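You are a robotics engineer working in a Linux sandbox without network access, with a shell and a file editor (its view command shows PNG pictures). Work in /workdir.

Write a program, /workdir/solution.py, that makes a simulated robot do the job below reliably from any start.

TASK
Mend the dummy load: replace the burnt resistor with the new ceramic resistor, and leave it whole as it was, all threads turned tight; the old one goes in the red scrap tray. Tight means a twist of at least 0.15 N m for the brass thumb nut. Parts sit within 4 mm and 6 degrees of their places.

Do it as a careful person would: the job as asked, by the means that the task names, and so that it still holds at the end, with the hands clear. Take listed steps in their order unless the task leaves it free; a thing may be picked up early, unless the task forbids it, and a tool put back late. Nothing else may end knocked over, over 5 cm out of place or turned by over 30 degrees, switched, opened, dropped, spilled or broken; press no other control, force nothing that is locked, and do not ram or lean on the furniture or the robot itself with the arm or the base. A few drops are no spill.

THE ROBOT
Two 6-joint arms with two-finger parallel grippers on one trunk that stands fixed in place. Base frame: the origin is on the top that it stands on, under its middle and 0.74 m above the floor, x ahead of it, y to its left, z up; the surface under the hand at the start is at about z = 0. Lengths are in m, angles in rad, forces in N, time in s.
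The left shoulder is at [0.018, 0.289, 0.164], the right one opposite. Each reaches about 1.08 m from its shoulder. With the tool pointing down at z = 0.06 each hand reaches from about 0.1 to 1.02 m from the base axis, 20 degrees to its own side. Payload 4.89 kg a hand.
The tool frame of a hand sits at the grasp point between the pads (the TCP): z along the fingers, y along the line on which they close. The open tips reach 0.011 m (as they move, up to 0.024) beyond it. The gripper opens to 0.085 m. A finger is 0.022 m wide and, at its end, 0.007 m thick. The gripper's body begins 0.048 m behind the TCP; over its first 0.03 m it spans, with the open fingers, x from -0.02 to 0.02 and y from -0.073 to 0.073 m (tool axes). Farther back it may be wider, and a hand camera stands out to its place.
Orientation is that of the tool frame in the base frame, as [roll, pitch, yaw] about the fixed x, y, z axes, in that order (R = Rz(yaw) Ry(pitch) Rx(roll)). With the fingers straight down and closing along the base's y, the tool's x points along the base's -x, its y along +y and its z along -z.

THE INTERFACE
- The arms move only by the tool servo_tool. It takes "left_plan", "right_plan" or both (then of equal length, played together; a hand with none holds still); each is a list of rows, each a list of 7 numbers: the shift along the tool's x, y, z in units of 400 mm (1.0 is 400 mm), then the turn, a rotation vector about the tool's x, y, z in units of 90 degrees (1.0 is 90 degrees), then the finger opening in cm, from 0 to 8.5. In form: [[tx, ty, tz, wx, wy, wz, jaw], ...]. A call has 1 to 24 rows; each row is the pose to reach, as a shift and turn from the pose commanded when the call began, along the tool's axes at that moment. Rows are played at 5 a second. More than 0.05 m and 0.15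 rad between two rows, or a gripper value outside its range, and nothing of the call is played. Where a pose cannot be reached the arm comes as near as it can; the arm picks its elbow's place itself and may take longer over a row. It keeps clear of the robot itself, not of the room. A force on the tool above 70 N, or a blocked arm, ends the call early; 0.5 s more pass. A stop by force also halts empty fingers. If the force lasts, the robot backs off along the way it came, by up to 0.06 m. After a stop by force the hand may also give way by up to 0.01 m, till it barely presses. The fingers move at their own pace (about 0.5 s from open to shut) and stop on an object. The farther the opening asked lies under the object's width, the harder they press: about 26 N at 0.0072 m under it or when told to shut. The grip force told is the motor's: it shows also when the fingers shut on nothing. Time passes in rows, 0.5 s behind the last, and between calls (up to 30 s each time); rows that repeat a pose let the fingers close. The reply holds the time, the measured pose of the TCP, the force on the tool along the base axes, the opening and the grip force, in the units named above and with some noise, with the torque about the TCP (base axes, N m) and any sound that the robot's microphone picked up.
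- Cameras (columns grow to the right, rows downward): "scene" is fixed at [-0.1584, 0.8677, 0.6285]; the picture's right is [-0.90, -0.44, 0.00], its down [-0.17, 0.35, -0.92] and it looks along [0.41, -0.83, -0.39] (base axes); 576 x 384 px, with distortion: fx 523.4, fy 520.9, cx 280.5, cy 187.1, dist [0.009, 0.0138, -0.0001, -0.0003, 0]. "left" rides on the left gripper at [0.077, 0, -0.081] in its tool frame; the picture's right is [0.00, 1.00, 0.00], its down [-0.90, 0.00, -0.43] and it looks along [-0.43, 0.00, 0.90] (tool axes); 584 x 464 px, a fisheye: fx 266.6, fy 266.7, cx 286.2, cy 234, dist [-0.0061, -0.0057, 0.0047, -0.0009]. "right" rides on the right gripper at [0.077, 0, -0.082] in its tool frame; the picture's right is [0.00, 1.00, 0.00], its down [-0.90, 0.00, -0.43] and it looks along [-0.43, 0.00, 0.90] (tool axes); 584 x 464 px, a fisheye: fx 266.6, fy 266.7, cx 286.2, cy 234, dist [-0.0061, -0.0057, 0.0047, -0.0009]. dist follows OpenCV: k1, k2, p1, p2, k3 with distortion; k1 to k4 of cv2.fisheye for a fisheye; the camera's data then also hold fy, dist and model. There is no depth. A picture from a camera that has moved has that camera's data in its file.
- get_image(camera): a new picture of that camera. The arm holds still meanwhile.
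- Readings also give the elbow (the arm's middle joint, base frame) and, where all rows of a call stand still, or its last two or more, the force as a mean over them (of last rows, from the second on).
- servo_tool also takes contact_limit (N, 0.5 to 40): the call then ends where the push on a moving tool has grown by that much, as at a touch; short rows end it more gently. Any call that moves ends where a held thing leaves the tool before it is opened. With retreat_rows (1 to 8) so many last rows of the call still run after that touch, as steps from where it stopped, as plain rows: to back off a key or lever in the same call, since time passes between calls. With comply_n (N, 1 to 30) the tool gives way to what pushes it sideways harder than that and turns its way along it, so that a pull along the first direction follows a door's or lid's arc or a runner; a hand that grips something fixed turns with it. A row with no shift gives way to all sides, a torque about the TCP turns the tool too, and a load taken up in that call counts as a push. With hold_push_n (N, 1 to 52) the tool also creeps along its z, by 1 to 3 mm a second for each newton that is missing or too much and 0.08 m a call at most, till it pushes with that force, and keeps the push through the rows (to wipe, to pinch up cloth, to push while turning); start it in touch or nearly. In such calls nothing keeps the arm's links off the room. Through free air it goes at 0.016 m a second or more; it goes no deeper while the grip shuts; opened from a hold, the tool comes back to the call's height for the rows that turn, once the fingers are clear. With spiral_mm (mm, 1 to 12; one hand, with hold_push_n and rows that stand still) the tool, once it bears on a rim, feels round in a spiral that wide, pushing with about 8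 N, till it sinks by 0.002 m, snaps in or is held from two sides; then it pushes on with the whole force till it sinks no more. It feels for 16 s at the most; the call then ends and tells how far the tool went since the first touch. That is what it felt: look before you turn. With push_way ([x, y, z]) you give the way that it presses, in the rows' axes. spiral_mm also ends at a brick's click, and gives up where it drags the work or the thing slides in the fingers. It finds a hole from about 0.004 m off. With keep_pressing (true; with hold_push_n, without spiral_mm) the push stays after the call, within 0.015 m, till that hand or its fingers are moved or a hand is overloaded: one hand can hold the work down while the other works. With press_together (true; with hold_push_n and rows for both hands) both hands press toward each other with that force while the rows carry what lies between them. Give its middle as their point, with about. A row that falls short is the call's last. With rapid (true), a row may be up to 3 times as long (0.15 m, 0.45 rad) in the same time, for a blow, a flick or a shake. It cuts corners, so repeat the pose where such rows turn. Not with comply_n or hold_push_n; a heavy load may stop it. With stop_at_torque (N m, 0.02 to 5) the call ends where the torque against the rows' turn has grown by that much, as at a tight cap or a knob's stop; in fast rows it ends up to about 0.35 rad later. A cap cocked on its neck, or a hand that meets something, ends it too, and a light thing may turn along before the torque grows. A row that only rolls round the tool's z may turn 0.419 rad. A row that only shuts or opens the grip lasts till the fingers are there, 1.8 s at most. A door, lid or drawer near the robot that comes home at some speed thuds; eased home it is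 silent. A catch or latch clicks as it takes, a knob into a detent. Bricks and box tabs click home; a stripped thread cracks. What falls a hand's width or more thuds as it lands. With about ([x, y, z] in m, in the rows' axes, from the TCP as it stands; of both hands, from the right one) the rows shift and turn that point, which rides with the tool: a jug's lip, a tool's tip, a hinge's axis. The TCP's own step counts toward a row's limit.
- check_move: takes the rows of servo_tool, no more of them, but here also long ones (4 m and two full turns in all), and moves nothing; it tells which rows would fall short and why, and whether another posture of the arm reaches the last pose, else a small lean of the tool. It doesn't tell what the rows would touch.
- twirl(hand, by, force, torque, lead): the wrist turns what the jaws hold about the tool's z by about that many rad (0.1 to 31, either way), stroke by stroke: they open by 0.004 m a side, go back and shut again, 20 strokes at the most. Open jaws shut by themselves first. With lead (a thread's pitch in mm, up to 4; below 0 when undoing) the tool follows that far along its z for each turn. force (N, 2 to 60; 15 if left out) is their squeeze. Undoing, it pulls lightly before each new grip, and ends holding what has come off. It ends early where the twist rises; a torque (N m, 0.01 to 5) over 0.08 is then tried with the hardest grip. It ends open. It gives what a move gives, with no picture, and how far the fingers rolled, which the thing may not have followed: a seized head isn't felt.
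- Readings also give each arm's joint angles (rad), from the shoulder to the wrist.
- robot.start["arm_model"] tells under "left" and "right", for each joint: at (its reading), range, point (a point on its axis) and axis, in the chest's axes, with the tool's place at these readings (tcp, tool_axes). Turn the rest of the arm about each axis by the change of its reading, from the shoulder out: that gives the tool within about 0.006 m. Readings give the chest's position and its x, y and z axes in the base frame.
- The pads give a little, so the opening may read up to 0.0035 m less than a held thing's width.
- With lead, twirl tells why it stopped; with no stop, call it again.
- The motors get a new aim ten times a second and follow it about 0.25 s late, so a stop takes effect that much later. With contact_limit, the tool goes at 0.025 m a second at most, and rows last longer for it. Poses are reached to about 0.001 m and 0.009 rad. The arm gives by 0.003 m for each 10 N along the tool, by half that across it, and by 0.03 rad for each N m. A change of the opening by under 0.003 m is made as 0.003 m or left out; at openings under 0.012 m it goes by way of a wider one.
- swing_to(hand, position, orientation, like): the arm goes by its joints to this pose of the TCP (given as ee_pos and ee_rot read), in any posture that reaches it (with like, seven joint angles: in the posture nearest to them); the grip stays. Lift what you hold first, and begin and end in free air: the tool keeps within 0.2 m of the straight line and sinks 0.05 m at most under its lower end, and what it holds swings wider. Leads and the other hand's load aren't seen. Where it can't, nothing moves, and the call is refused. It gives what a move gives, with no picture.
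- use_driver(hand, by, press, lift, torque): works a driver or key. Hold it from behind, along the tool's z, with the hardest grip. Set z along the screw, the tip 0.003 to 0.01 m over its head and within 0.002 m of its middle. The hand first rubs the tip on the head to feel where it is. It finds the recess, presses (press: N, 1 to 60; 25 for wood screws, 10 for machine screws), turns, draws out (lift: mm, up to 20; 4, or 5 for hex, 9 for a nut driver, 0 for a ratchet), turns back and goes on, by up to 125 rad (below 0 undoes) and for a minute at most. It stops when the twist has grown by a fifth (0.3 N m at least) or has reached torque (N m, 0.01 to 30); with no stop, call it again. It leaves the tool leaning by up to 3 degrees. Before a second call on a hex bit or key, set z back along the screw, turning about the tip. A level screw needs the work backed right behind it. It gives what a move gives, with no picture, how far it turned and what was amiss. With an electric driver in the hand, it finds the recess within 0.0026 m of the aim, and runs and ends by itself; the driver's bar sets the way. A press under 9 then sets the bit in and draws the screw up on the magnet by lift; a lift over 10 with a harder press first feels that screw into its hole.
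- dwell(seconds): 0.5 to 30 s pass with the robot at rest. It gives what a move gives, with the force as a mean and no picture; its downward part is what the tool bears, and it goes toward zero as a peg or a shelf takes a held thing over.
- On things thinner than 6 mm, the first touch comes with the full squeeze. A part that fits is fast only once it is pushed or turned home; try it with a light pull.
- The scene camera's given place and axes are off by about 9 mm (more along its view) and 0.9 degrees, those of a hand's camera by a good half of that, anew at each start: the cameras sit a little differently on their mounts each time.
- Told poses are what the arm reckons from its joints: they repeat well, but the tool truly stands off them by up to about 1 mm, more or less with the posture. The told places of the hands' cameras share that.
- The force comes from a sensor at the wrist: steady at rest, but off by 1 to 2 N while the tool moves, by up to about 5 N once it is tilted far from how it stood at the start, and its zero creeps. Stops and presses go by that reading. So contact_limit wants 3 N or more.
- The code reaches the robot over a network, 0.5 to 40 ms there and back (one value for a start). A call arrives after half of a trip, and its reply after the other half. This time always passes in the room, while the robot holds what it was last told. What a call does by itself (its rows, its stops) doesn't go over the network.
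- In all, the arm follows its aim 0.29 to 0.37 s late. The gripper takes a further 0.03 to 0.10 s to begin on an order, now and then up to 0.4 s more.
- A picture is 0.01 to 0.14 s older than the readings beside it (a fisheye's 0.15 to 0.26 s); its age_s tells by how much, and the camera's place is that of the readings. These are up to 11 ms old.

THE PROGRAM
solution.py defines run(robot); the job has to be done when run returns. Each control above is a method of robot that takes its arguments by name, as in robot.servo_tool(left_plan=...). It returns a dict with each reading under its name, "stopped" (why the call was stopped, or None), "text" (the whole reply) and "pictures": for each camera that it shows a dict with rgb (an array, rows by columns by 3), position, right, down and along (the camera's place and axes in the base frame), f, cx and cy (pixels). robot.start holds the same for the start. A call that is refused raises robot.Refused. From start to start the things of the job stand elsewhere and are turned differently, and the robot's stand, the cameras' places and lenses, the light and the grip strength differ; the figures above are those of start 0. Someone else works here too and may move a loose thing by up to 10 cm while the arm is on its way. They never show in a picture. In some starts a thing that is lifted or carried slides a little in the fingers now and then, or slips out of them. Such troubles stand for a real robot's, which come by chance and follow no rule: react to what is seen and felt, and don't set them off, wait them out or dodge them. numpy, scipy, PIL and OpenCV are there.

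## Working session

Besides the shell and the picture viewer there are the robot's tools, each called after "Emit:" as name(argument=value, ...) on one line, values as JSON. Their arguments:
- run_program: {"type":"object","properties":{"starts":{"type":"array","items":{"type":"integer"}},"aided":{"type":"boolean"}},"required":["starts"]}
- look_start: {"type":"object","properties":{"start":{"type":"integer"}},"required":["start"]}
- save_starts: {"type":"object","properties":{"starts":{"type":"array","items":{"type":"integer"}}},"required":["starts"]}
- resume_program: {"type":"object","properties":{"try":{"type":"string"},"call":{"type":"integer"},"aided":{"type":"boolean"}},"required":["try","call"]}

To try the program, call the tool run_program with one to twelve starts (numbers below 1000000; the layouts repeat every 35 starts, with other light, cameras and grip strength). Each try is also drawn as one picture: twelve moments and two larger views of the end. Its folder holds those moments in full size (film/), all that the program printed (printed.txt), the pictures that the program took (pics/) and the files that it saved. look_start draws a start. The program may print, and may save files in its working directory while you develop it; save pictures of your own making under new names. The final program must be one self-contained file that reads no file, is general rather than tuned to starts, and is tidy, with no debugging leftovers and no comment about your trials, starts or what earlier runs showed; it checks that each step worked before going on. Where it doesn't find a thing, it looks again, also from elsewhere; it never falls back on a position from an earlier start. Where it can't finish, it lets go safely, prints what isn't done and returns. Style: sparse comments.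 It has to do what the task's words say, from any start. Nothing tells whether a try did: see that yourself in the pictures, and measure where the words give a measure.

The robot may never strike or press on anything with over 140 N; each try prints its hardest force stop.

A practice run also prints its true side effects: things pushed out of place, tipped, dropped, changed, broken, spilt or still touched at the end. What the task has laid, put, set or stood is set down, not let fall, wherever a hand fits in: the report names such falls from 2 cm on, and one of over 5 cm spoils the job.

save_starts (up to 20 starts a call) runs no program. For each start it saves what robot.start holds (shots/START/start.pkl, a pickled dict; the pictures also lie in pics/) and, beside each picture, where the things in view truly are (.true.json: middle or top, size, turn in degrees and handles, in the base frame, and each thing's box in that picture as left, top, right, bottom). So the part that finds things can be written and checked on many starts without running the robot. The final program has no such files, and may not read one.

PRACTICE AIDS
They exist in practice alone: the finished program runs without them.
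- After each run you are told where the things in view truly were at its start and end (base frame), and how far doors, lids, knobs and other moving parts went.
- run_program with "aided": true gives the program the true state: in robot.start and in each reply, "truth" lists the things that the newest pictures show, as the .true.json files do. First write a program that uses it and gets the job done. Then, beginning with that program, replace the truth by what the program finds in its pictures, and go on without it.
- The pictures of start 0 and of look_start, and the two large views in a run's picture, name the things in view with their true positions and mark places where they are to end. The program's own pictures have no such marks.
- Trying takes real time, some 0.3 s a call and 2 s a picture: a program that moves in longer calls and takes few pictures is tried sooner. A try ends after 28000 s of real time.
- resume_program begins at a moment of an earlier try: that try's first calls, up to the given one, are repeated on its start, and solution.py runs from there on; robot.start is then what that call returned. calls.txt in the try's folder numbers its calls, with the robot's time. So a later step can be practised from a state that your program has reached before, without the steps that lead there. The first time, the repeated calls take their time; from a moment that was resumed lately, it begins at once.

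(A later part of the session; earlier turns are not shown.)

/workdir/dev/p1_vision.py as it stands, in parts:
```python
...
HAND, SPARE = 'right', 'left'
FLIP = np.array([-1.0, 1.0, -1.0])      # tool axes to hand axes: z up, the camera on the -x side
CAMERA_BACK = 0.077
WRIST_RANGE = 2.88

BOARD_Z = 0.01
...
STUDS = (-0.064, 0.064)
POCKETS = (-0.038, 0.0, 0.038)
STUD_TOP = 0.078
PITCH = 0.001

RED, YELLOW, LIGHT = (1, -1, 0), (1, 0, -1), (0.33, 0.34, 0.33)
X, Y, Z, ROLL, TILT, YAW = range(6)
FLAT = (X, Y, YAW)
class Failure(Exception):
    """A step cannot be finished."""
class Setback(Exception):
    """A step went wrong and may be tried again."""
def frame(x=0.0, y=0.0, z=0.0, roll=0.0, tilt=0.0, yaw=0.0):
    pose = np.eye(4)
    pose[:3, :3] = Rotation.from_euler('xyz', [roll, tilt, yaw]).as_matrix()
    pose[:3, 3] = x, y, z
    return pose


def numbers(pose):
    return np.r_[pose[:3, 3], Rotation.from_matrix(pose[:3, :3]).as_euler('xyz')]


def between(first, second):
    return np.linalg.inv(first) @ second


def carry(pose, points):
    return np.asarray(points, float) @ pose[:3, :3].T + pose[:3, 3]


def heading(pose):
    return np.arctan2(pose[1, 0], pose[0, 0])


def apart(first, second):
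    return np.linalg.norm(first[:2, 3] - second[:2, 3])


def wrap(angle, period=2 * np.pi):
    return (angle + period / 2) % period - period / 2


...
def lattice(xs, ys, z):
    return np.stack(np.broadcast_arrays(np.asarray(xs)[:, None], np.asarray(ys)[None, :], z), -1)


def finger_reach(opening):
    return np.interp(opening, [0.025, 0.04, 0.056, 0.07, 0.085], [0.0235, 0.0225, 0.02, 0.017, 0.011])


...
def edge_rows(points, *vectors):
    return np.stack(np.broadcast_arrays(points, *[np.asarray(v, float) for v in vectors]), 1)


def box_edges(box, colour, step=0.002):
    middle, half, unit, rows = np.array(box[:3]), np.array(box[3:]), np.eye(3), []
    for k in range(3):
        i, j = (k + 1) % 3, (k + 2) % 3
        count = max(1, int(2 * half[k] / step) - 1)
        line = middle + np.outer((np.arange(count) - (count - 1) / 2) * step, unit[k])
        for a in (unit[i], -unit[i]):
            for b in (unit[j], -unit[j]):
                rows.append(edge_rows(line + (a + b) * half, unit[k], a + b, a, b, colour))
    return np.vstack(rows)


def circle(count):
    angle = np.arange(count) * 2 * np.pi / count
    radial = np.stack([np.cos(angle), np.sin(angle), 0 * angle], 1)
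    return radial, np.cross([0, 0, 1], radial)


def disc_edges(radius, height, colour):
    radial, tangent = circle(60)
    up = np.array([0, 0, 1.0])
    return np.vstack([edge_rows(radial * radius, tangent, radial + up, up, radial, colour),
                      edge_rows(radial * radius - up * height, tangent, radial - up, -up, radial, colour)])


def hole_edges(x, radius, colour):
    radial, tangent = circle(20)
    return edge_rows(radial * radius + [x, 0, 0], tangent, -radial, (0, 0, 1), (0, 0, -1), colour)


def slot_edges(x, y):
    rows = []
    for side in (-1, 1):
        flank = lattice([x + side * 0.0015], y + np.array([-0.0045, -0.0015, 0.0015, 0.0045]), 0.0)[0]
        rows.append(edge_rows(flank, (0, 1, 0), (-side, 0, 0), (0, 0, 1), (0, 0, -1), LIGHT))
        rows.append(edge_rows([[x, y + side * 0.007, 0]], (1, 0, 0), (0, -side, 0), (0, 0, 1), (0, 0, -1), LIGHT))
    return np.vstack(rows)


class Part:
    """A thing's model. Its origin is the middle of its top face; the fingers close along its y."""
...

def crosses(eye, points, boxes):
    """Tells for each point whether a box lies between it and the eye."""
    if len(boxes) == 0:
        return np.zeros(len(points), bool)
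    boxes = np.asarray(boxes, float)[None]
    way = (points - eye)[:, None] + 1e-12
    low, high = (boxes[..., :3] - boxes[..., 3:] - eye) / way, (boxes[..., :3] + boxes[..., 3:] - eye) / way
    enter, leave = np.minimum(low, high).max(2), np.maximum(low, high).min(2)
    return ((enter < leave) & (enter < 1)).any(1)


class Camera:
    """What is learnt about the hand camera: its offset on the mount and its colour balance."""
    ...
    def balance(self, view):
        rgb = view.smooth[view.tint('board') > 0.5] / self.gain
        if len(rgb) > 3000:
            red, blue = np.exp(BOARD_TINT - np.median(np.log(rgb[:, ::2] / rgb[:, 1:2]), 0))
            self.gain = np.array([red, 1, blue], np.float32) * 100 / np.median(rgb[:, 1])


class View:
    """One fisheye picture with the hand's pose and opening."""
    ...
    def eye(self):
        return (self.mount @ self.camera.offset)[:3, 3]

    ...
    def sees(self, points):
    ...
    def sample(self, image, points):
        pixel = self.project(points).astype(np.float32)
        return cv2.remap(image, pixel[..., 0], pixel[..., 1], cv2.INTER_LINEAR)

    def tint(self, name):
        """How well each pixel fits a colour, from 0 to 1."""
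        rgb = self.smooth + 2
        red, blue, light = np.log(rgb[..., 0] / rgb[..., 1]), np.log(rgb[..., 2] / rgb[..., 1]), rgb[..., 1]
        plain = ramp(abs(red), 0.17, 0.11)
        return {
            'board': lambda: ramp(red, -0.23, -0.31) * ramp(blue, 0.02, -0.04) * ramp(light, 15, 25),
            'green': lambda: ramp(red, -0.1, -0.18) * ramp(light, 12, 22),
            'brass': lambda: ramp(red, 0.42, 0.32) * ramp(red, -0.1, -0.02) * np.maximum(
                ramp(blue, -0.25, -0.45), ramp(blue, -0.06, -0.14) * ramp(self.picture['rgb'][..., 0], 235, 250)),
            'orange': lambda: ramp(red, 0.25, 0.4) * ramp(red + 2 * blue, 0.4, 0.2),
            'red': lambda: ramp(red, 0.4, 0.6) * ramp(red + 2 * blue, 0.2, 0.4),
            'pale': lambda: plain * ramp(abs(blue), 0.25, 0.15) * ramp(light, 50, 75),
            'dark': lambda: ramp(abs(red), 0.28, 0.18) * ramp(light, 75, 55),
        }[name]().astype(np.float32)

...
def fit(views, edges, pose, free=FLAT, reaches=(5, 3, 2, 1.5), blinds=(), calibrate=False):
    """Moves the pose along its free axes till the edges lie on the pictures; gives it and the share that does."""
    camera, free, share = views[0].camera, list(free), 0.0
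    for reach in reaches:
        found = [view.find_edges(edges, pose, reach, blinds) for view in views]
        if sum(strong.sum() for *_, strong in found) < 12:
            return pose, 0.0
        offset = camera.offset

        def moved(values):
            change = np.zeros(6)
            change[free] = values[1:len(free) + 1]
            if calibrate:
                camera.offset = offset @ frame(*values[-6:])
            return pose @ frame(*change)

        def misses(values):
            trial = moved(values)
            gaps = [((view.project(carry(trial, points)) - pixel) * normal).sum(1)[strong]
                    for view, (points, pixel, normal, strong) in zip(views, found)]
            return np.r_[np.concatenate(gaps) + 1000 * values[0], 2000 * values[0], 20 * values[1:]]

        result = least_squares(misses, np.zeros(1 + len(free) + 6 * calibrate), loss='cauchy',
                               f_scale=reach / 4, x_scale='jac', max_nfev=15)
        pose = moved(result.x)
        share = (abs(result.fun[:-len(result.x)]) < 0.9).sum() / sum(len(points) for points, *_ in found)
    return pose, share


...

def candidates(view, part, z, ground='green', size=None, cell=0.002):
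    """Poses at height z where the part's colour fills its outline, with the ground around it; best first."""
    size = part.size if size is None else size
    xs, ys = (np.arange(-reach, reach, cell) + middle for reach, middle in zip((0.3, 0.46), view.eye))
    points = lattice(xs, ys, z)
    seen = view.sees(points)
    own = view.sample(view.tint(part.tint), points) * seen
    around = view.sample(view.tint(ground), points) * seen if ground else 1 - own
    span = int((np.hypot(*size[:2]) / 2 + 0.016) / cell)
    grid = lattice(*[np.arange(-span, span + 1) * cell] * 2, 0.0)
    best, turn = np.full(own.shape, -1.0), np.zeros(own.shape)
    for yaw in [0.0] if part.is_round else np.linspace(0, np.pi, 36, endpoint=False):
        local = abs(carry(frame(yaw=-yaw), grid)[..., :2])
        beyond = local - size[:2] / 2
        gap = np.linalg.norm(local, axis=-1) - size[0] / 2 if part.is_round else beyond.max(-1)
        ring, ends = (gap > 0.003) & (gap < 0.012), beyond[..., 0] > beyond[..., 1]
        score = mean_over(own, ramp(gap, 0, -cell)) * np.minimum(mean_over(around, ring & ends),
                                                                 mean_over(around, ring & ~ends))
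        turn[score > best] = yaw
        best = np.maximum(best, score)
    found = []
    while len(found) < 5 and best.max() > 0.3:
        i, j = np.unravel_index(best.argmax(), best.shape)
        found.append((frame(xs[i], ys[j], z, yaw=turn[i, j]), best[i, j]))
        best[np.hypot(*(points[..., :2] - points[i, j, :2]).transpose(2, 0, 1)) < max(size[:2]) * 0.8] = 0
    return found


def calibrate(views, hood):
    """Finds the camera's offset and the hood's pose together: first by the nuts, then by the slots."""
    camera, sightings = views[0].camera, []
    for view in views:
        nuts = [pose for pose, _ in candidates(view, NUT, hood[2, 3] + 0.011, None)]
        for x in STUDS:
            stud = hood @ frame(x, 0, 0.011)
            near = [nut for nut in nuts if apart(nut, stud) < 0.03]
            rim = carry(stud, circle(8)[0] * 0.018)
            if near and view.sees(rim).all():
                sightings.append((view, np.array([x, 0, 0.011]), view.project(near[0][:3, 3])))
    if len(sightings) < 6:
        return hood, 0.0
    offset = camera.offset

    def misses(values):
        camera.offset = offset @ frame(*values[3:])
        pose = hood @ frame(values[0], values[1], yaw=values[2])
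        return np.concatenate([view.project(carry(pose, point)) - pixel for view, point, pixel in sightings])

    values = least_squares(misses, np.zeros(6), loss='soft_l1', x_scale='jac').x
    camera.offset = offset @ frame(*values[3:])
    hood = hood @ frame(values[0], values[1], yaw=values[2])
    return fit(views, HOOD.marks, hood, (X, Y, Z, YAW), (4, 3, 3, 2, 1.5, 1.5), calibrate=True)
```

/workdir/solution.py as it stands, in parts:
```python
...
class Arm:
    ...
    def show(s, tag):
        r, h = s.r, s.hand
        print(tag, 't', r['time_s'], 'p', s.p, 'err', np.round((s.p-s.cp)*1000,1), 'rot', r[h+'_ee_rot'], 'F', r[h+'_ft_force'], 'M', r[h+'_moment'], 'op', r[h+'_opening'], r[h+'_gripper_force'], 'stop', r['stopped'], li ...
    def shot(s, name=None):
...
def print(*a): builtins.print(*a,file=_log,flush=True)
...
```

```bash
cd /workdir/dev; python - <<'E'
s=open('p1_vision.py').read()
a=s.index("def box_edges"); b=s.index("def crosses")
s=s[:a]+'''def box_edges(box, colour, step=0.002):
    middle, half, unit, rows = np.array(box[:3]), np.array(box[3:]), np.eye(3), []
    for k in range(3):
        i, j = (k + 1) % 3, (k + 2) % 3
        count = max(1, int(2 * half[k] / step) - 1)
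        line = middle + np.outer((np.arange(count) - (count - 1) / 2) * step, unit[k])
        for a in (unit[i], -unit[i]):
            for b in (unit[j], -unit[j]):
                rows.append(edge_rows(line + (a + b) * half, unit[k], a + b, a, b, colour))
    return np.vstack(rows)


def rectangle_edges(middle, half, colour, sense=1, step=0.002):
    """A level rectangle that is always seen from above; sense -1 makes it a hole."""
    unit, rows = np.eye(3), []
    for k in range(2):
        count = max(1, int(2 * half[k] / step - 0.5))
        line = middle + np.outer((np.arange(count) - (count - 1) / 2) * step, unit[k])
        for way in (unit[1 - k], -unit[1 - k]):
            rows.append(edge_rows(line + way * half[1 - k], unit[k], sense * way, UP, -UP, colour))
    return np.vstack(rows)


def circle(count):
    angle = np.arange(count) * 2 * np.pi / count
    return np.stack([np.cos(angle), np.sin(angle), 0 * angle], 1)


def circle_edges(x, radius, colour, sense=1):
    radial = circle(int(radius * 5000) + 5)
    return edge_rows(radial * radius + [x, 0, 0], np.cross(UP, radial), sense * radial, UP, -UP, colour)


class Part:
    """A thing's model. Its origin is the middle of its top face; the fingers close along its y."""

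    def __init__(self, name, size, tint, outline=RED, marks=(), seat=0.0, grip=0.0, jaw=0.0):
        self.name, self.size, self.tint, self.seat, self.grip, self.jaw = name, np.array(size), tint, seat, grip, jaw
        self.box = np.r_[0, 0, -size[2] / 2, self.size / 2]
        self.edges = np.vstack(([box_edges(self.box, outline)] if outline else []) + list(marks))


NUT_RIM = circle_edges(0, 0.0123, YELLOW)
SLOTS = np.vstack([rectangle_edges((0.008 * k - 0.044, y, 0), (0.0015, 0.007), LIGHT, -1, 0.003)
                   for k in range(12) for y in (-0.015, 0.015)])
NUT = Part('thumb nut', (0.024, 0.024, 0.014), 'brass', None, [NUT_RIM, circle_edges(0, 0.003, (0.6, 0.4, 0), -1)],
           seat=0.076, grip=0.012, jaw=0.034)
HOOD = Part('hood', (0.158, 0.056, 0.03), 'pale', RED, [SLOTS], seat=0.062, grip=0.0, jaw=0.072)
BAR = Part('clamp bar', (0.144, 0.016, 0.009), 'orange', RED, [circle_edges(x, 0.00375, RED, -1) for x in STUDS],
           seat=0.058, grip=0.017, jaw=0.03)
RESISTOR = Part('new resistor', (0.016, 0.04, 0.017), 'pale', (1, -0.8, 0), seat=0.049, grip=0.012, jaw=0.052)
BURNT = Part('burnt resistor', (0.016, 0.04, 0.017), 'dark', (0.5, -1, 0), seat=0.049, grip=0.012, jaw=0.052)
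TRAY = Part('scrap tray', (0.076, 0.086, 0.024), 'red')
SINK = Part('dummy load', (0.17, 0.096, 0.032), 'solid', seat=0.032)

# The load's origin lies on the board under its middle, with x through the studs.
FRAMES = np.vstack([rectangle_edges((x, 0, 0.0367), (0.0113, 0.0234), (1, 0.3, -1)) for x in POCKETS])


'''+s[b:]
s=s.replace("X, Y, Z, ROLL","UP = np.array([0, 0, 1.0])\nX, Y, Z, ROLL")
s=s.replace("part.is_round","part is NUT").replace("circle(8)[0]","circle(8)").replace("HOOD.marks","SLOTS")
s=s.replace("""            'dark': lambda""","""            'solid': lambda: 1 - self.tint('green'),
            'dark': lambda""")
s=s.replace("def candidates(view, part, z, ground='green', size=None, cell=0.002):","def candidates(view, part, z, ground='green', cell=0.002):").replace("    size = part.size if size is None else size\n","    size = part.size\n")
s=s.replace("CAMERA_BACK = 0.077\n","SHOULDER = np.array([0.018, -0.289])\nCAMERA_BACK = 0.077\n")
s=s.replace("STUD_TOP = 0.078\n","STUD_TOP = 0.078\nTHREAD = 0.006\n")
s=s.replace("PITCH = 0.001\n","PITCH = 0.001\nTIGHT, TIGHT_ENOUGH = 0.23, 0.18\nTRAVEL_HEIGHT = 0.125\n")
open('p1_vision.py','w').write(s)
E
cat > p2_job.py <<'E'


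def gripper_points(opening):
    """Points on the outside of the fingers, the gripper's body and its camera, in hand axes."""
    tip, half, points = finger_reach(opening), opening / 2, []
    for height in np.arange(0, 0.081, 0.008):
        thick = np.interp(height, [0.018, 0.03, 0.045, 0.075], [0.008, 0.018, 0.033, 0.05])
        wide = np.interp(height, [0.025, 0.06], [0.011, 0.02])
        ys = np.linspace(half, min(half + thick, 0.073), 4)
        points.append(lattice([-wide, 0, wide], np.r_[ys, -ys], height - tip).reshape(-1, 3))
    points.append(lattice(np.linspace(-0.1, -0.04, 5), np.linspace(-0.02, 0.02, 4), 0.058).reshape(-1, 3))
    return np.vstack(points)


class Arm:
    """One arm. Goals are (x, y, z, roll, tilt, yaw) of the hand; yaw counts whole turns of the wrist."""

    def __init__(self, robot, side):
        self.robot, self.side = robot, side
        self.read(robot.start)
        self.aim, self.jaw = self.at.copy(), min(self.opening, 0.085)

    def read(self, reply):
        def get(name):
            return np.array(reply[f'{self.side}_{name}'], float)

        self.pose = frame(*get('ee_pos'), *get('ee_rot')) @ np.diag([*FLIP, 1])
        self.force, self.twist, self.opening = get('ft_force'), float(get('moment')[2]), float(get('opening'))
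        joints = get('joint angles') * (1 if self.side == 'right' else -1)
        self.at, self.wrist = numbers(self.pose), joints[6]
        self.at[YAW] = joints[0] - joints[6] + wrap(self.at[YAW] - joints[0] + joints[6])

    def play(self, steps, **options):
        rows = [[*map(float, np.r_[shift * FLIP / 0.4, turn * FLIP / (np.pi / 2)]), 100 * self.jaw]
                for shift, turn in steps]
        reply = self.robot.servo_tool(**{f'{self.side}_plan': rows}, **options)
        self.read(reply)
        return reply['stopped']

    def move(self, goal, jaw=None, step=0.045, still=0, **options):
        """Goes straight to the goal; tells whether a touch ended the move."""
        self.jaw = self.jaw if jaw is None else jaw
        start, change = self.aim, np.asarray(goal, float) - self.aim
        count = max(1, int(np.ceil(max(np.linalg.norm(change[:3]) / step, np.linalg.norm(change[3:]) / 0.14))))
        path = [start + change * min(k / count, 1) for k in range(1, count + still + 1)]
        for piece in np.array_split(path, (len(path) + 21) // 22):
            shifts = [between(frame(*self.aim), frame(*point)) for point in piece]
            stop = self.play([(s[:3, 3], Rotation.from_matrix(s[:3, :3]).as_rotvec()) for s in shifts], **options)
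            if stop:
                weight = change * [1, 1, 1, 1e-3, 1e-3, 1e-3]
                self.aim = start + change * np.clip((self.at - start) @ weight / (change @ weight + 1e-12), 0, 1)
                self.judge(stop)
                return True
            self.aim = piece[-1]
        return False

    def judge(self, stop):
        if 'as much as was asked' not in stop:
            if 'left the tool' not in stop:
                self.aim = self.at.copy()
            raise Setback(stop)

    def rise(self, height, **options):
        return self.move(self.aim + [0, 0, height, 0, 0, 0], **options)

    def steer(self, goal, **options):
        """Goes to the goal from where the hand is measured to be, which takes out the arm's slack."""
        return self.move(self.aim + goal - self.at, **options)

    def settle(self, goal):
        for _ in range(3):
            if (abs(goal - self.at) < [0.00016, 0.00016, 0.0005, 0.003, 0.003, 0.002]).all():
                break
            self.steer(goal)

    def spin(self, angle, lead=0.0, pace=0.41, **options):
        """Rolls the hand about its own axis, rising by lead for each turn to the left."""
        count, before = int(np.ceil(abs(angle) / pace)), self.at[YAW]
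        angles = angle * np.arange(1, count + 1) / count
        stop = self.play([(UP * a * lead / (2 * np.pi), UP * a) for a in angles], **options)
        angle = self.at[YAW] - before if stop else angle
        self.aim = numbers(frame(*self.aim) @ frame(z=angle * lead / (2 * np.pi), yaw=angle))
        self.aim[YAW] = self.at[YAW] + wrap(self.aim[YAW] - self.at[YAW])
        return angle

    def grip(self, jaw):
        self.move(self.aim, jaw, still=1)
        return self.opening

    def wait(self, seconds=0.5):
        self.read(self.robot.dwell(seconds=seconds))


def wrist_middle(point):
    return np.arctan2(*(np.asarray(point[:2]) - SHOULDER)[::-1])


def hand_goal(pose):
    goal = numbers(pose)
    goal[YAW] = wrist_middle(goal) + wrap(goal[YAW] - wrist_middle(goal))
    return goal


def turned_near(pose, yaw, period=np.pi):
    """The same place, turned by whole periods to the heading nearest to yaw."""
    return pose @ frame(yaw=yaw + wrap(heading(pose) - yaw, period) - heading(pose))


class Job:
    def __init__(self, robot):
        self.robot, self.arm, self.camera = robot, Arm(robot, HAND), Camera()
        self.board = BOARD_Z
        self.load = None
        self.fitted = {HOOD, BAR}
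        self.lying = {}         # the last known poses of loose things, by part and number
        self.held = None        # the part, its pose in the hand, and a picture of that
        self.pocket = None

    # Moving and looking

    def travel(self, goal, jaw=None):
        arm, height = self.arm, self.board + TRAVEL_HEIGHT
        if arm.aim[Z] < height - 0.01:
            arm.rise(height - arm.aim[Z], step=0.025)
        goal = np.array(goal, float)
        goal[Z] = max(goal[Z], height)
        arm.move(goal, jaw)

    def picture(self):
        self.arm.wait()
        picture = self.robot.get_image(camera=HAND)['pictures'][HAND]
        return View(picture, self.camera, self.arm.pose, self.arm.opening)

    def look_down(self, pose, yaw=None):
        """A picture with the camera straight over the pose."""
        yaw = heading(self.load) if yaw is None else yaw
        self.travel(hand_goal(frame(*pose[:2, 3], yaw=yaw) @ frame(CAMERA_BACK)))
        return self.picture()

    def surveys(self):
        x, y = (0.33, 0.08) if self.load is None else self.load[:2, 3]
        for dx, dy, z, yaw in ((0.04, 0, 0.29, 0), (0.02, -0.2, 0.27, 0), (0.02, 0.2, 0.27, 0),
                               (-0.06, 0, 0.27, 1.5), (0.08, 0, 0.35, 0)):
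            self.travel((x + dx, y + dy, self.board + z, 0, 0, yaw))
            yield self.picture()

    def seat(self, part, x=0.0):
        return self.load @ frame(x, 0, part.seat)

    def load_boxes(self):
        boxes = [SINK.box + [0, 0, SINK.seat, 0, 0, 0], (0, 0, 0.02, 0.104, 0.013, 0.012)]
        boxes += [part.box + [0, 0, part.seat, 0, 0, 0] for part in self.fitted]
        boxes += [RESISTOR.box + [x, 0, RESISTOR.seat, 0, 0, 0] for x in POCKETS]
        return boxes + [(x, 0, 0.06, *[0.013 if HOOD in self.fitted else 0.003] * 2, 0.018) for x in STUDS]

    def on_load(self, pose):
        return (abs(between(self.load, pose)[:2, 3]) < [0.104, 0.048]).all()

    def clearance(self, hand, opening, key=None):
        """The least gap between the gripper and the known things around it."""
        points = carry(hand, gripper_points(opening))
        things = [(self.load, box) for box in self.load_boxes()]
        things += [(pose, other[0].box) for other, pose in self.lying.items() if other != key]
        return min((abs(carry(np.linalg.inv(pose), points) - box[:3]) - box[3:]).max(1).min() for pose, box in things)

    # Finding things

    def find_load(self):
        for view in self.surveys():
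            self.camera.balance(view)
            view = View(view.picture, self.camera, view.hand, view.opening)
            nuts = [pose for pose, score in candidates(view, NUT, self.board + NUT.seat, None) if score > 0.5]
            for hood, _ in candidates(view, HOOD, self.board + HOOD.seat, None):
                if all(any(apart(nut, hood @ frame(x)) < 0.015 for nut in nuts) for x in STUDS):
                    if self.calibrate_on(turned_near(hood, wrist_middle(hood[:2, 3]) + 0.5)):
                        return
        raise Failure('the dummy load was not found')

    def calibrate_on(self, hood):
        views = []
        for turn, ahead, height, tilt in ((-1, 0.05, 0.095, -0.35), (-1, 0.06, 0.065, 0), (-1, 0, 0.065, 0.45),
                                          (1, 0.06, 0.065, 0), (0, 0, 0.065, 0), (0, 0.07, 0.065, 0)):
            self.travel(hand_goal(hood @ frame(yaw=turn * np.pi / 2) @ frame(ahead, 0, height, tilt=-tilt)))
            views.append(self.picture())
        hood, share = calibrate(views, hood)
        if share < 0.7:
            self.camera.offset = np.eye(4)
            return False
        self.load = hood @ frame(z=-HOOD.seat)
        self.board = self.load[2, 3]
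        return True

    def measure_load(self, view, guess):
        if HOOD in self.fitted:
            hood, share = fit([view], HOOD.edges, guess @ frame(z=HOOD.seat), reaches=(4, 3, 2, 1.5))
            return hood @ frame(z=-HOOD.seat), share / 0.55
        blinds = [box for box in self.load_boxes()[2:]]
        load, share = fit([view], FRAMES, guess, blinds=blinds)
        return load, share / 0.65

    def track_load(self):
        """Measures the load's place anew from above, and searches for it if it has gone."""
        for guess in self.guesses(SINK, self.seat(SINK)):
            guess = turned_near(guess, heading(self.load)) @ frame(z=-SINK.seat)
            view = self.look_down(guess, heading(guess))
            load, quality = self.measure_load(view, guess)
            if quality >= 1:
                self.load = load
                return view
        raise Failure('the dummy load was lost from sight')

    def guesses(self, part, last):
        if last is not None:
            yield last
        for view in self.surveys():
            for pose, _ in candidates(view, part, self.board + part.size[2])[:3]:
                if part is SINK or not self.on_load(pose):
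                    yield pose

    def inspect(self, part, guess):
        """The pose of a part that stands on the board near the guess, or None."""
        for _ in range(3):
            view = self.look_down(guess)
            near = [pose for pose, _ in candidates(view, part, self.board + part.size[2])
                    if apart(pose, guess) < 0.12 and not self.on_load(pose)]
            for pose in sorted(near, key=lambda pose: apart(pose, guess)):
                starts = [pose, pose @ frame(yaw=np.pi / 2)] if part is TRAY else [pose]
                pose, share = max((fit([view], part.edges, start, (X, Y) if part is NUT else FLAT, (8, 5, 3, 2, 1.5))
                                   for start in starts), key=lambda result: result[1])
                if share > 0.65:
                    break
            else:
                return None
            if apart(pose, guess) < 0.015:
                break
            guess = pose
        return pose

    def find(self, part, number=0):
        for guess in self.guesses(part, self.lying.get((part, number))):
            pose = self.inspect(part, guess)
            if pose is not None:
                self.lying[part, number] = pose
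                return pose
        raise Failure(f'the {part.name} was not found')

    def find_nut_on(self, x):
        """The pose of the nut on that stud, or None."""
        guess = self.seat(NUT, x)
        view = self.look_down(guess)
        for pose, _ in candidates(view, NUT, guess[2, 3], None):
            if apart(pose, guess) < 0.02:
                pose, share = fit([view], NUT_RIM, turned_near(pose, heading(guess), 1e-6), (X, Y), (8, 5, 3, 2))
                if share > 0.6:
                    return pose
        return None

    def free_spot(self, part):
        """A pose on bare board, near the load, with room for the part and the hand."""
        view, cell = next(self.surveys()), 0.004
        for other in (RESISTOR, TRAY):
            for pose, score in candidates(view, other, self.board + other.size[2])[:1]:
                if score > 0.5 and not self.on_load(pose) and (other, 0) not in self.lying:
                    self.lying[other, 0] = pose
        grid = lattice(np.arange(-0.32, 0.32, cell), np.arange(-0.2, 0.2, cell), 0.0)
        points = carry(self.load, grid)
        bare = (view.sample(cv2.GaussianBlur(view.tint('board'), (0, 0), 1.5), points) > 0.5) & view.sees(points)
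        room = cv2.distanceTransform(np.pad(bare, 1).astype(np.uint8), cv2.DIST_L2, 5)[1:-1, 1:-1] * cell
        room = cv2.erode(room, np.ones((int(part.size[0] / cell) | 1, int((part.jaw + 0.01) / cell) | 1), np.uint8))
        cost = np.hypot(grid[..., 0], grid[..., 1]) + 8 * np.maximum(0.028 - room, 0)
        cost += 2 * np.maximum(points[..., 0] - self.load[0, 3] - 0.04, 0) + 10 * (room < 0.006)
        for index in np.argsort(cost, axis=None)[:1500:3]:
            i, j = np.unravel_index(index, cost.shape)
            pose = self.load @ frame(*grid[i, j, :2], part.size[2])
            if cost[i, j] < 10 and self.clearance(pose @ frame(z=part.grip), part.jaw) > 0.008:
                return pose
        raise Failure(f'there is no room for the {part.name}')

    # Taking and putting

    def come_down(self, goal, gap):
        """Comes down to gap over the goal, taking out the slack on the way; tells whether it met something."""
        arm, above = self.arm, np.array([0, 0, 1.0, 0, 0, 0])
        if arm.move(goal + above * (gap + 0.006), step=0.005, contact_limit=5):
            return True
        if arm.steer(goal + above * (gap + 0.003), step=0.002, contact_limit=5):
            return True
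        return arm.steer(goal + above * gap, step=0.002, contact_limit=5)

    def close_on(self, part, hand, width):
        """Brings the open fingers round a part and shuts them."""
        arm = self.arm
        self.travel(hand, width + part.jaw - part.size[1])
        if self.come_down(hand, 0.0):
            arm.rise(0.02, step=0.01)
            raise Setback(f'the fingers met something at the {part.name}')
        arm.settle(hand)
        if abs(arm.grip(0.0) - width + 0.001) > 0.003:
            arm.grip(width + part.jaw - part.size[1])
            raise Setback(f'the {part.name} was not between the fingers')

    def take(self, part, pose, across=False):
        hand = hand_goal(pose @ frame(z=part.grip, yaw=np.pi / 2 * across))
        self.close_on(part, hand, part.size[X if across else Y])
        self.hold(part, pose)

    def hold(self, part, pose):
        inside = numbers(between(self.arm.pose, pose))
        self.held = part, frame(inside[X], 0, inside[Z], 0, inside[TILT], np.round(inside[YAW] / np.pi * 2) * np.pi / 2)
        self.note('grasp', self.picture())

    def note(self, tag, view):
        pass

    def lift(self, height):
        """Draws the held part straight up, by touch."""
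        if self.arm.rise(height, step=0.005, contact_limit=5):
            raise Setback(f'the {self.held[0].name} does not come free')

    def release(self, spare=None):
        part = self.held[0]
        self.arm.grip(self.arm.opening + (spare or part.jaw - part.size[1]))
        self.held = None

    def lower(self, pose, gap):
        """Lowers the held part by touch from gap over the pose; gives how far above the pose it came to rest."""
        arm = self.arm
        goal = hand_goal(pose @ np.linalg.inv(self.held[1]))
        self.travel(goal + [0, 0, gap + 0.006, 0, 0, 0])
        self.note('over', self.picture())
        if not self.come_down(goal, gap):
            arm.settle(goal + [0, 0, gap, 0, 0, 0])
            arm.rise(-gap - 0.004, step=0.001, contact_limit=4)
        return arm.at[Z] - goal[Z]

    def park(self, spot, number=0):
        part = self.held[0]
        left = self.lower(spot, 0.004)
        self.release()
        self.lying[part, number] = spot

    def take_loose(self, part, number=0):
        pose = self.find(part, number)
        for across in (False, True) if part is RESISTOR else (False,):
            width = part.size[X if across else Y]
            if part is NUT:
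                options = [frame(*pose[:3, 3], yaw=heading(self.load) - k * np.pi / 6) for k in range(7)]
            else:
                options = [turned_near(pose, yaw - np.pi / 2 * across) for yaw in (0.4, heading(self.load))]
            for option in options:
                hand = option @ frame(z=part.grip, yaw=np.pi / 2 * across)
                if self.clearance(hand, width + part.jaw - part.size[1], (part, number)) > 0.003:
                    spot = self.free_spot(part) if across else None
                    self.take(part, option, across)
                    del self.lying[part, number]
                    self.lift(0.008)
                    if across:
                        self.park(spot @ frame(yaw=-np.pi / 2))
                        return self.take_loose(part)
                    return
        raise Failure(f'there is no room for the fingers round the {part.name}')

    # Threads

    def wind_back(self, nut, sense):
        """With open fingers, turns the wrist to the end of its range and shuts them on the nut again."""
        arm = self.arm
        arm.grip(NUT.jaw)
        arm.spin(arm.wrist - sense * WRIST_RANGE)
        arm.settle(np.r_[nut + UP * NUT.grip, 0, 0, arm.at[YAW]])
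        if abs(arm.grip(0.0) - 0.0235) > 0.003:
            arm.grip(NUT.jaw)
            raise Setback('the thumb nut was not between the fingers')

    def grip_nut(self, nut, sense):
        hand = np.r_[nut + UP * NUT.grip, 0, 0, wrist_middle(nut) - sense * (WRIST_RANGE - 0.1)]
        self.close_on(NUT, hand, NUT.size[1])

    def comes_free(self):
        arm = self.arm
        arm.wait()
        bearing, start = arm.force[Z], arm.aim
        for height in (0.002, 0.012):
            arm.rise(height, step=0.002, still=3, contact_limit=5)
            if arm.force[Z] - bearing < -3:
                arm.move(start, step=0.002)
                return False
        return True

    def undo_nut(self, number):
        arm, spot = self.arm, self.free_spot(NUT)
        pose = self.find_nut_on(STUDS[number])
        if pose is None:
            raise Setback('the thumb nut is not on its stud')
        nut, turns = pose[:3, 3].copy(), 0.0
        self.grip_nut(nut, 1)
        while turns < 11:
            turn = arm.spin(arm.wrist + WRIST_RANGE, PITCH) / (2 * np.pi)
            turns += turn
            nut[Z] = min(nut[Z] + turn * PITCH, pose[2, 3] + THREAD + 0.0005)
            if turns > THREAD / PITCH + 0.3 and self.comes_free():
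                self.hold(NUT, arm.pose @ frame(z=-NUT.grip))
                self.park(turned_near(spot, heading(spot)), number)
                return
            self.wind_back(nut, 1)
        raise Failure('a thumb nut does not come off')

    def tighten(self, x):
        arm = self.arm
        pose = self.find_nut_on(x)
        if pose is None:
            raise Setback('the thumb nut is not on its stud')
        nut, turned, twist = pose[:3, 3] + UP * THREAD, 0.0, 0.0
        self.grip_nut(nut, -1)
        arm.rise(-0.0008)
        while turned < 2 * np.pi * 10:
            arm.wait()
            slack = arm.twist
            while arm.wrist < WRIST_RANGE - 0.1:
                if twist < 0.04:
                    turned -= arm.spin(arm.wrist - WRIST_RANGE, PITCH, stop_at_torque=0.06)
                else:
                    turned -= arm.spin(-np.clip((TIGHT - twist) * 1.2, 0.05, 0.15), PITCH, 0.05)
                arm.wait()
                twist = arm.twist - slack
                self.note(f'twist {turned / 6.283:.2f} {twist:.3f} {slack:.3f}', None)
                if twist > TIGHT:
                    arm.grip(NUT.jaw)
                    return
            nut[Z] = pose[2, 3] + max(THREAD - turned / (2 * np.pi) * PITCH, 0)
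            self.wind_back(nut, -1)
        raise Failure('a thumb nut does not get tight')

    # The steps

    def make_room(self):
        spare = Arm(self.robot, SPARE)
        spare.move((0.42, spare.aim[Y], max(spare.aim[Z], 0.36), 0, 0, 0))
        spare.move((0.25, 0.62, 0.36, 0, 0, 0.6))

    def take_off(self, part):
        spot = self.free_spot(part)
        view = self.track_load()
        pose, share = fit([view], part.edges, self.seat(part), reaches=(4, 3, 2, 1.5))
        self.take(part, pose)
        self.lift(STUD_TOP - part.seat + 0.013)
        self.fitted.discard(part)
        self.park(spot)

    def pocket_lights(self, view):
        patch = lattice([-0.005, 0.005], np.linspace(-0.012, 0.012, 7), 0.0)
        return [np.median(view.sample(view.smooth[..., 1], carry(self.seat(RESISTOR, x), patch))) for x in POCKETS]

    def scrap_burnt(self):
        lights = self.pocket_lights(self.track_load())
        self.note(f'lights {lights}', None)
        self.pocket = POCKETS[int(np.argmin(lights))]
        self.take(BURNT, self.seat(BURNT, self.pocket))
        self.lift(0.01)
        tray = self.find(TRAY)
        self.lower(turned_near(tray, 0.6) @ frame(z=0.004 + BURNT.size[2] - TRAY.size[2]), 0.004)
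        self.release(0.007)

    def fit_resistor(self):
        self.take_loose(RESISTOR)
        self.track_load()
        left = self.lower(self.seat(RESISTOR, self.pocket), 0.008)
        self.note(f'left {left:.4f}', None)
        self.release()

    def put_on(self, part):
        self.track_load()
        self.take_loose(part)
        left = self.lower(self.seat(part), STUD_TOP - part.seat + (0.011 if part is BAR else 0.004))
        self.note(f'left {left:.4f}', None)
        self.release()
        if part is HOOD:
            self.studs = self.load
        self.fitted.add(part)

    def fit_nut(self, number):
        self.take_loose(NUT, number)
        left = self.lower(self.seat(NUT, STUDS[number]) @ frame(z=THREAD), 0.012)
        self.note(f'left {left:.4f}', None)
        self.release()
        self.tighten(STUDS[number])

    def steps(self):
        return [('making room', self.make_room), ('finding the load', self.find_load),
                ('undoing the first nut', lambda: self.undo_nut(0)),
                ('undoing the second nut', lambda: self.undo_nut(1)),
                ('taking the hood off', lambda: self.take_off(HOOD)),
                ('taking the clamp bar off', lambda: self.take_off(BAR)),
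                ('scrapping the burnt resistor', self.scrap_burnt),
                ('fitting the new resistor', self.fit_resistor),
                ('putting the clamp bar on', lambda: self.put_on(BAR)),
                ('putting the hood on', lambda: self.put_on(HOOD)),
                ('fitting the first nut', lambda: self.fit_nut(0)),
                ('fitting the second nut', lambda: self.fit_nut(1)),
                ('the last look', lambda: next(self.surveys()))]


def run(robot):
    job = Job(robot)
    for name, step in job.steps():
        job.note('STEP ' + name, None)
        step()
E
cat > dbg.py <<'E'


# ---- debug wrapper
import pickle, builtins, traceback, time
_log = open('log.txt', 'w')
np.set_printoptions(linewidth=200, suppress=True, precision=2)
def L(*a): builtins.print(*a, file=_log, flush=True)
def _mm(p): n = numbers(p); return np.r_[n[:3]*1000, np.degrees(n[3:])].round(1)
class _Spy:
    def __init__(s, robot): s._r = robot; s.n = 0; s.truth = None; s.t = 0
    def __getattr__(s, k):
        f = getattr(s._r, k)
        if k in ('start', 'Refused'): return f
        def g(**kw):
            r = f(**kw); s.n += 1; s.t = r.get('time_s', s.t)
            if k == 'get_image': s.truth = r.get('truth')
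            elif k != 'check_move':
                extra = [l for l in r['text'].split('\n') if not l.startswith(('right', 'left', 'chest', 'time_s'))]
                plan = kw.get('right_plan')
                L(f'  . {s.n} t={s.t:.0f}', k, len(plan) if plan else '', {a: b for a, b in kw.items() if 'plan' not in a} or '', np.array(r['right_ee_pos'])*1000, r['right_ee_rot'], 'F', r['right_ft_force'], 'M', r['right_moment'], 'op', r['right_opening'], r['right_gripper_force'], 'j7', r['right_joint angles'][6], '|'.join(extra)[:300])
            return r
        return g
_picture, _fit, _run = Job.picture, fit, run
_count = [0]
def _pic(self):
    v = _picture(self); _count[0] += 1
    T = self.robot.truth
    pickle.dump(dict(pic=v.picture, p=v.hand[:3, 3], R=v.hand[:3, :3]*FLIP, opening=v.opening, truth=T, offset=self.camera.offset, gain=self.camera.gain, load=self.load, held=self.held and (self.held[0].name, self.held[1])), open('p%03d.pkl' % _count[0], 'wb'))
    L('PIC', _count[0], [(o['name'][:9], o['centre'], o['yaw'], o['tilt']) for o in T or [] if 'centre' in o and not any(w in o['name'] for w in ('board', 'leaflet', 'duster'))])
    return v
Job.picture = _pic
def fit(views, edges, pose, *a, **k):
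    p, s = _fit(views, edges, pose, *a, **k); L('  fit', len(edges), _mm(pose), '->', _mm(p), round(float(s), 2), ('off', _mm(views[0].camera.offset)) if k.get('calibrate') else ''); return p, s
Job.note = lambda self, tag, view=None: L('NOTE', tag, f't={self.robot.t:.0f} call={self.robot.n}', _mm(self.held[1]) if self.held else '')
def _init(self, *a): Exception.__init__(self, *a); L('EXC', type(self).__name__, *a)
Setback.__init__ = _init; Failure.__init__ = _init
def run(robot):
    spy = _Spy(robot)
    try: _run(spy)
    except Exception: L(traceback.format_exc()); print('CRASH', traceback.format_exc()[-300:])
    L('END', spy.t, spy.n, 'cpu', time.process_time())
E
cat > build.sh <<'E'
cd /workdir/dev; cat p1_vision.py p2_job.py > sol.py; cp sol.py ../solution.py
[ "$1" = dbg ] && cat dbg.py >> ../solution.py
python -m pyflakes sol.py 2>/dev/null; python -c "import sol"
E
sh build.sh dbg
```

```text
(no output)
```

Emit:
run_program(starts=[0,14,21], aided=true)

```text
start 0: the program ran to its end; ended at 381 s after 237 calls; force stops 0; side effects: none; picture: runs/014_start0/film.png
truly, at the start (base frame, m): ceramic resistor middle [0.438, -0.095, 0.019], turned 76.0 degrees; grey vented hood middle [0.33, 0.03, 0.057], turned -90.0 degrees; brass thumb nut middle [0.33, 0.094, 0.079], turned -90.0 degrees; brass thumb nut middle [0.33, -0.034, 0.079], turned -90.0 degrees; red scrap tray top [0.255, -0.185, 0.014], turned -90.0 degrees; dummy load leaflet middle [0.583, -0.036, 0.133], turned -92.0 degrees; finned heat sink middle [0.329, 0.021, 0.049], turned -90.0 degrees; green job board middle [0.32, 0.03, 0.012], turned -90.0 degrees; red scrap tray middle [0.255, -0.185, 0.022], turned -90.0 degrees
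truly, at the end (base frame, m): ceramic resistor middle [0.33, 0.067, 0.051], turned -90.0 degrees; ceramic resistor middle [0.33, 0.029, 0.051], turned -90.0 degrees; ceramic resistor middle [0.438, -0.095, 0.019], turned 76.0 degrees; orange clamp bar middle [0.246, 0.216, 0.015], turned -90.0 degrees; grey vented hood middle [0.329, 0.222, 0.025], turned -90.0 degrees; brass thumb nut middle [0.23, 0.085, 0.017], turned -88.0 degrees; brass thumb nut middle [0.23, 0.021, 0.017], turned -55.0 degrees; burnt resistor middle [0.329, -0.008, 0.051], turned -90.0 degrees; red scrap tray top [0.255, -0.185, 0.014], turned -90.0 degrees; finned heat sink middle [0.329, 0.02, 0.049], turned -90.0 degrees; green job board middle [0.32, 0.03, 0.012], turned -90.0 degrees; red scrap tray middle [0.255, -0.185, 0.022], turned -90.0 degrees; dummy load leaflet middle [0.583, -0.036, 0.133], turned -92.0 degrees; duster middle [0.302, 0.501, 0.018], its own corners [[0.232, 0.476, 0.001], [0.18, 0.528, 0.007], [0.45, 0.507, 0.001], [0.328, 0.386, 0.001]], 28% lying open
CRASH    self.close_on(part, hand, part.size[X if across else Y])
    ~~~~~~~~~~~~~^^^^^^^^^^^^^^^^^^^^^^^^^^^^^^^^^^^^^^^^^^^
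  File "solution.py", line 630, in close_on
    raise Setback(f'the fingers met something at the {part.name}')
<run_path>.Setback: the fingers met something at the burnt resistor

start 14: the program ran to its end; ended at 289 s after 179 calls; force stops 0; side effects: none; picture: runs/014_start14/film.png
truly, at the start (base frame, m): ceramic resistor middle [0.414, 0.134, 0.019], turned 68.0 degrees; grey vented hood middle [0.33, 0.08, 0.057], turned -90.0 degrees; brass thumb nut middle [0.33, 0.144, 0.079], turned -90.0 degrees; brass thumb nut middle [0.33, 0.016, 0.079], turned -90.0 degrees; red scrap tray top [0.255, -0.135, 0.014], turned -90.0 degrees; dummy load leaflet middle [0.581, -0.001, 0.133], turned -92.0 degrees; red scrap tray middle [0.255, -0.135, 0.022], turned -90.0 degrees
truly, at the end (base frame, m): ceramic resistor middle [0.414, 0.134, 0.019], turned 68.0 degrees; grey vented hood middle [0.331, 0.08, 0.057], turned -91.0 degrees; brass thumb nut middle [0.256, 0.133, 0.017], turned -56.0 degrees; brass thumb nut middle [0.23, 0.079, 0.017], turned -60.0 degrees; red scrap tray top [0.255, -0.135, 0.014], turned -90.0 degrees; finned heat sink middle [0.33, 0.071, 0.049], turned -91.0 degrees; green job board middle [0.32, 0.08, 0.012], turned -90.0 degrees; dummy load leaflet middle [0.581, -0.001, 0.133], turned -92.0 degrees; red scrap tray middle [0.255, -0.135, 0.022], turned -90.0 degrees; duster middle [0.302, 0.551, 0.018], its own corners [[0.232, 0.526, 0.001], [0.18, 0.578, 0.007], [0.45, 0.556, 0.001], [0.328, 0.436, 0.001]], 28% lying open
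CRASH  in take
    self.close_on(part, hand, part.size[X if across else Y])
    ~~~~~~~~~~~~~^^^^^^^^^^^^^^^^^^^^^^^^^^^^^^^^^^^^^^^^^^^
  File "solution.py", line 630, in close_on
    raise Setback(f'the fingers met something at the {part.name}')
<run_path>.Setback: the fingers met something at the hood

start 21: the program ran to its end; ended at 376 s after 243 calls; force stops 0; side effects: none; picture: runs/014_start21/film.png
truly, at the start (base frame, m): ceramic resistor middle [0.409, -0.02, 0.019], turned -161.0 degrees; grey vented hood middle [0.33, -0.02, 0.057], turned -90.0 degrees; brass thumb nut middle [0.33, 0.044, 0.079], turned -90.0 degrees; brass thumb nut middle [0.33, -0.084, 0.079], turned -90.0 degrees; red scrap tray top [0.255, -0.235, 0.014], turned -90.0 degrees; dummy load leaflet middle [0.593, -0.021, 0.133], turned -89.0 degrees; finned heat sink middle [0.33, -0.029, 0.049], turned -90.0 degrees; green job board middle [0.32, -0.02, 0.012], turned -90.0 degrees; red scrap tray middle [0.255, -0.235, 0.022], turned -90.0 degrees
truly, at the end (base frame, m): ceramic resistor middle [0.33, 0.017, 0.051], turned -90.0 degrees; ceramic resistor middle [0.33, -0.021, 0.051], turned -90.0 degrees; ceramic resistor middle [0.409, -0.02, 0.019], turned -161.0 degrees; grey vented hood middle [0.33, 0.172, 0.025], turned -90.0 degrees; brass thumb nut middle [0.231, 0.038, 0.017], turned -88.0 degrees; brass thumb nut middle [0.23, -0.024, 0.017], turned -72.0 degrees; burnt resistor middle [0.33, -0.059, 0.051], turned -90.0 degrees; red scrap tray top [0.255, -0.235, 0.014], turned -90.0 degrees; finned heat sink middle [0.329, -0.03, 0.049], turned -90.0 degrees; green job board middle [0.32, -0.02, 0.012], turned -90.0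 degrees; red scrap tray middle [0.255, -0.235, 0.022], turned -90.0 degrees; dummy load leaflet middle [0.593, -0.021, 0.133], turned -89.0 degrees; duster middle [0.302, 0.451, 0.018], its own corners [[0.232, 0.426, 0.001], [0.18, 0.478, 0.007], [0.45, 0.456, 0.001], [0.328, 0.336, 0.001]], 28% lying open
CRASH    self.close_on(part, hand, part.size[X if across else Y])
    ~~~~~~~~~~~~~^^^^^^^^^^^^^^^^^^^^^^^^^^^^^^^^^^^^^^^^^^^
  File "solution.py", line 630, in close_on
    raise Setback(f'the fingers met something at the {part.name}')
<run_path>.Setback: the fingers met something at the burnt resistor
```

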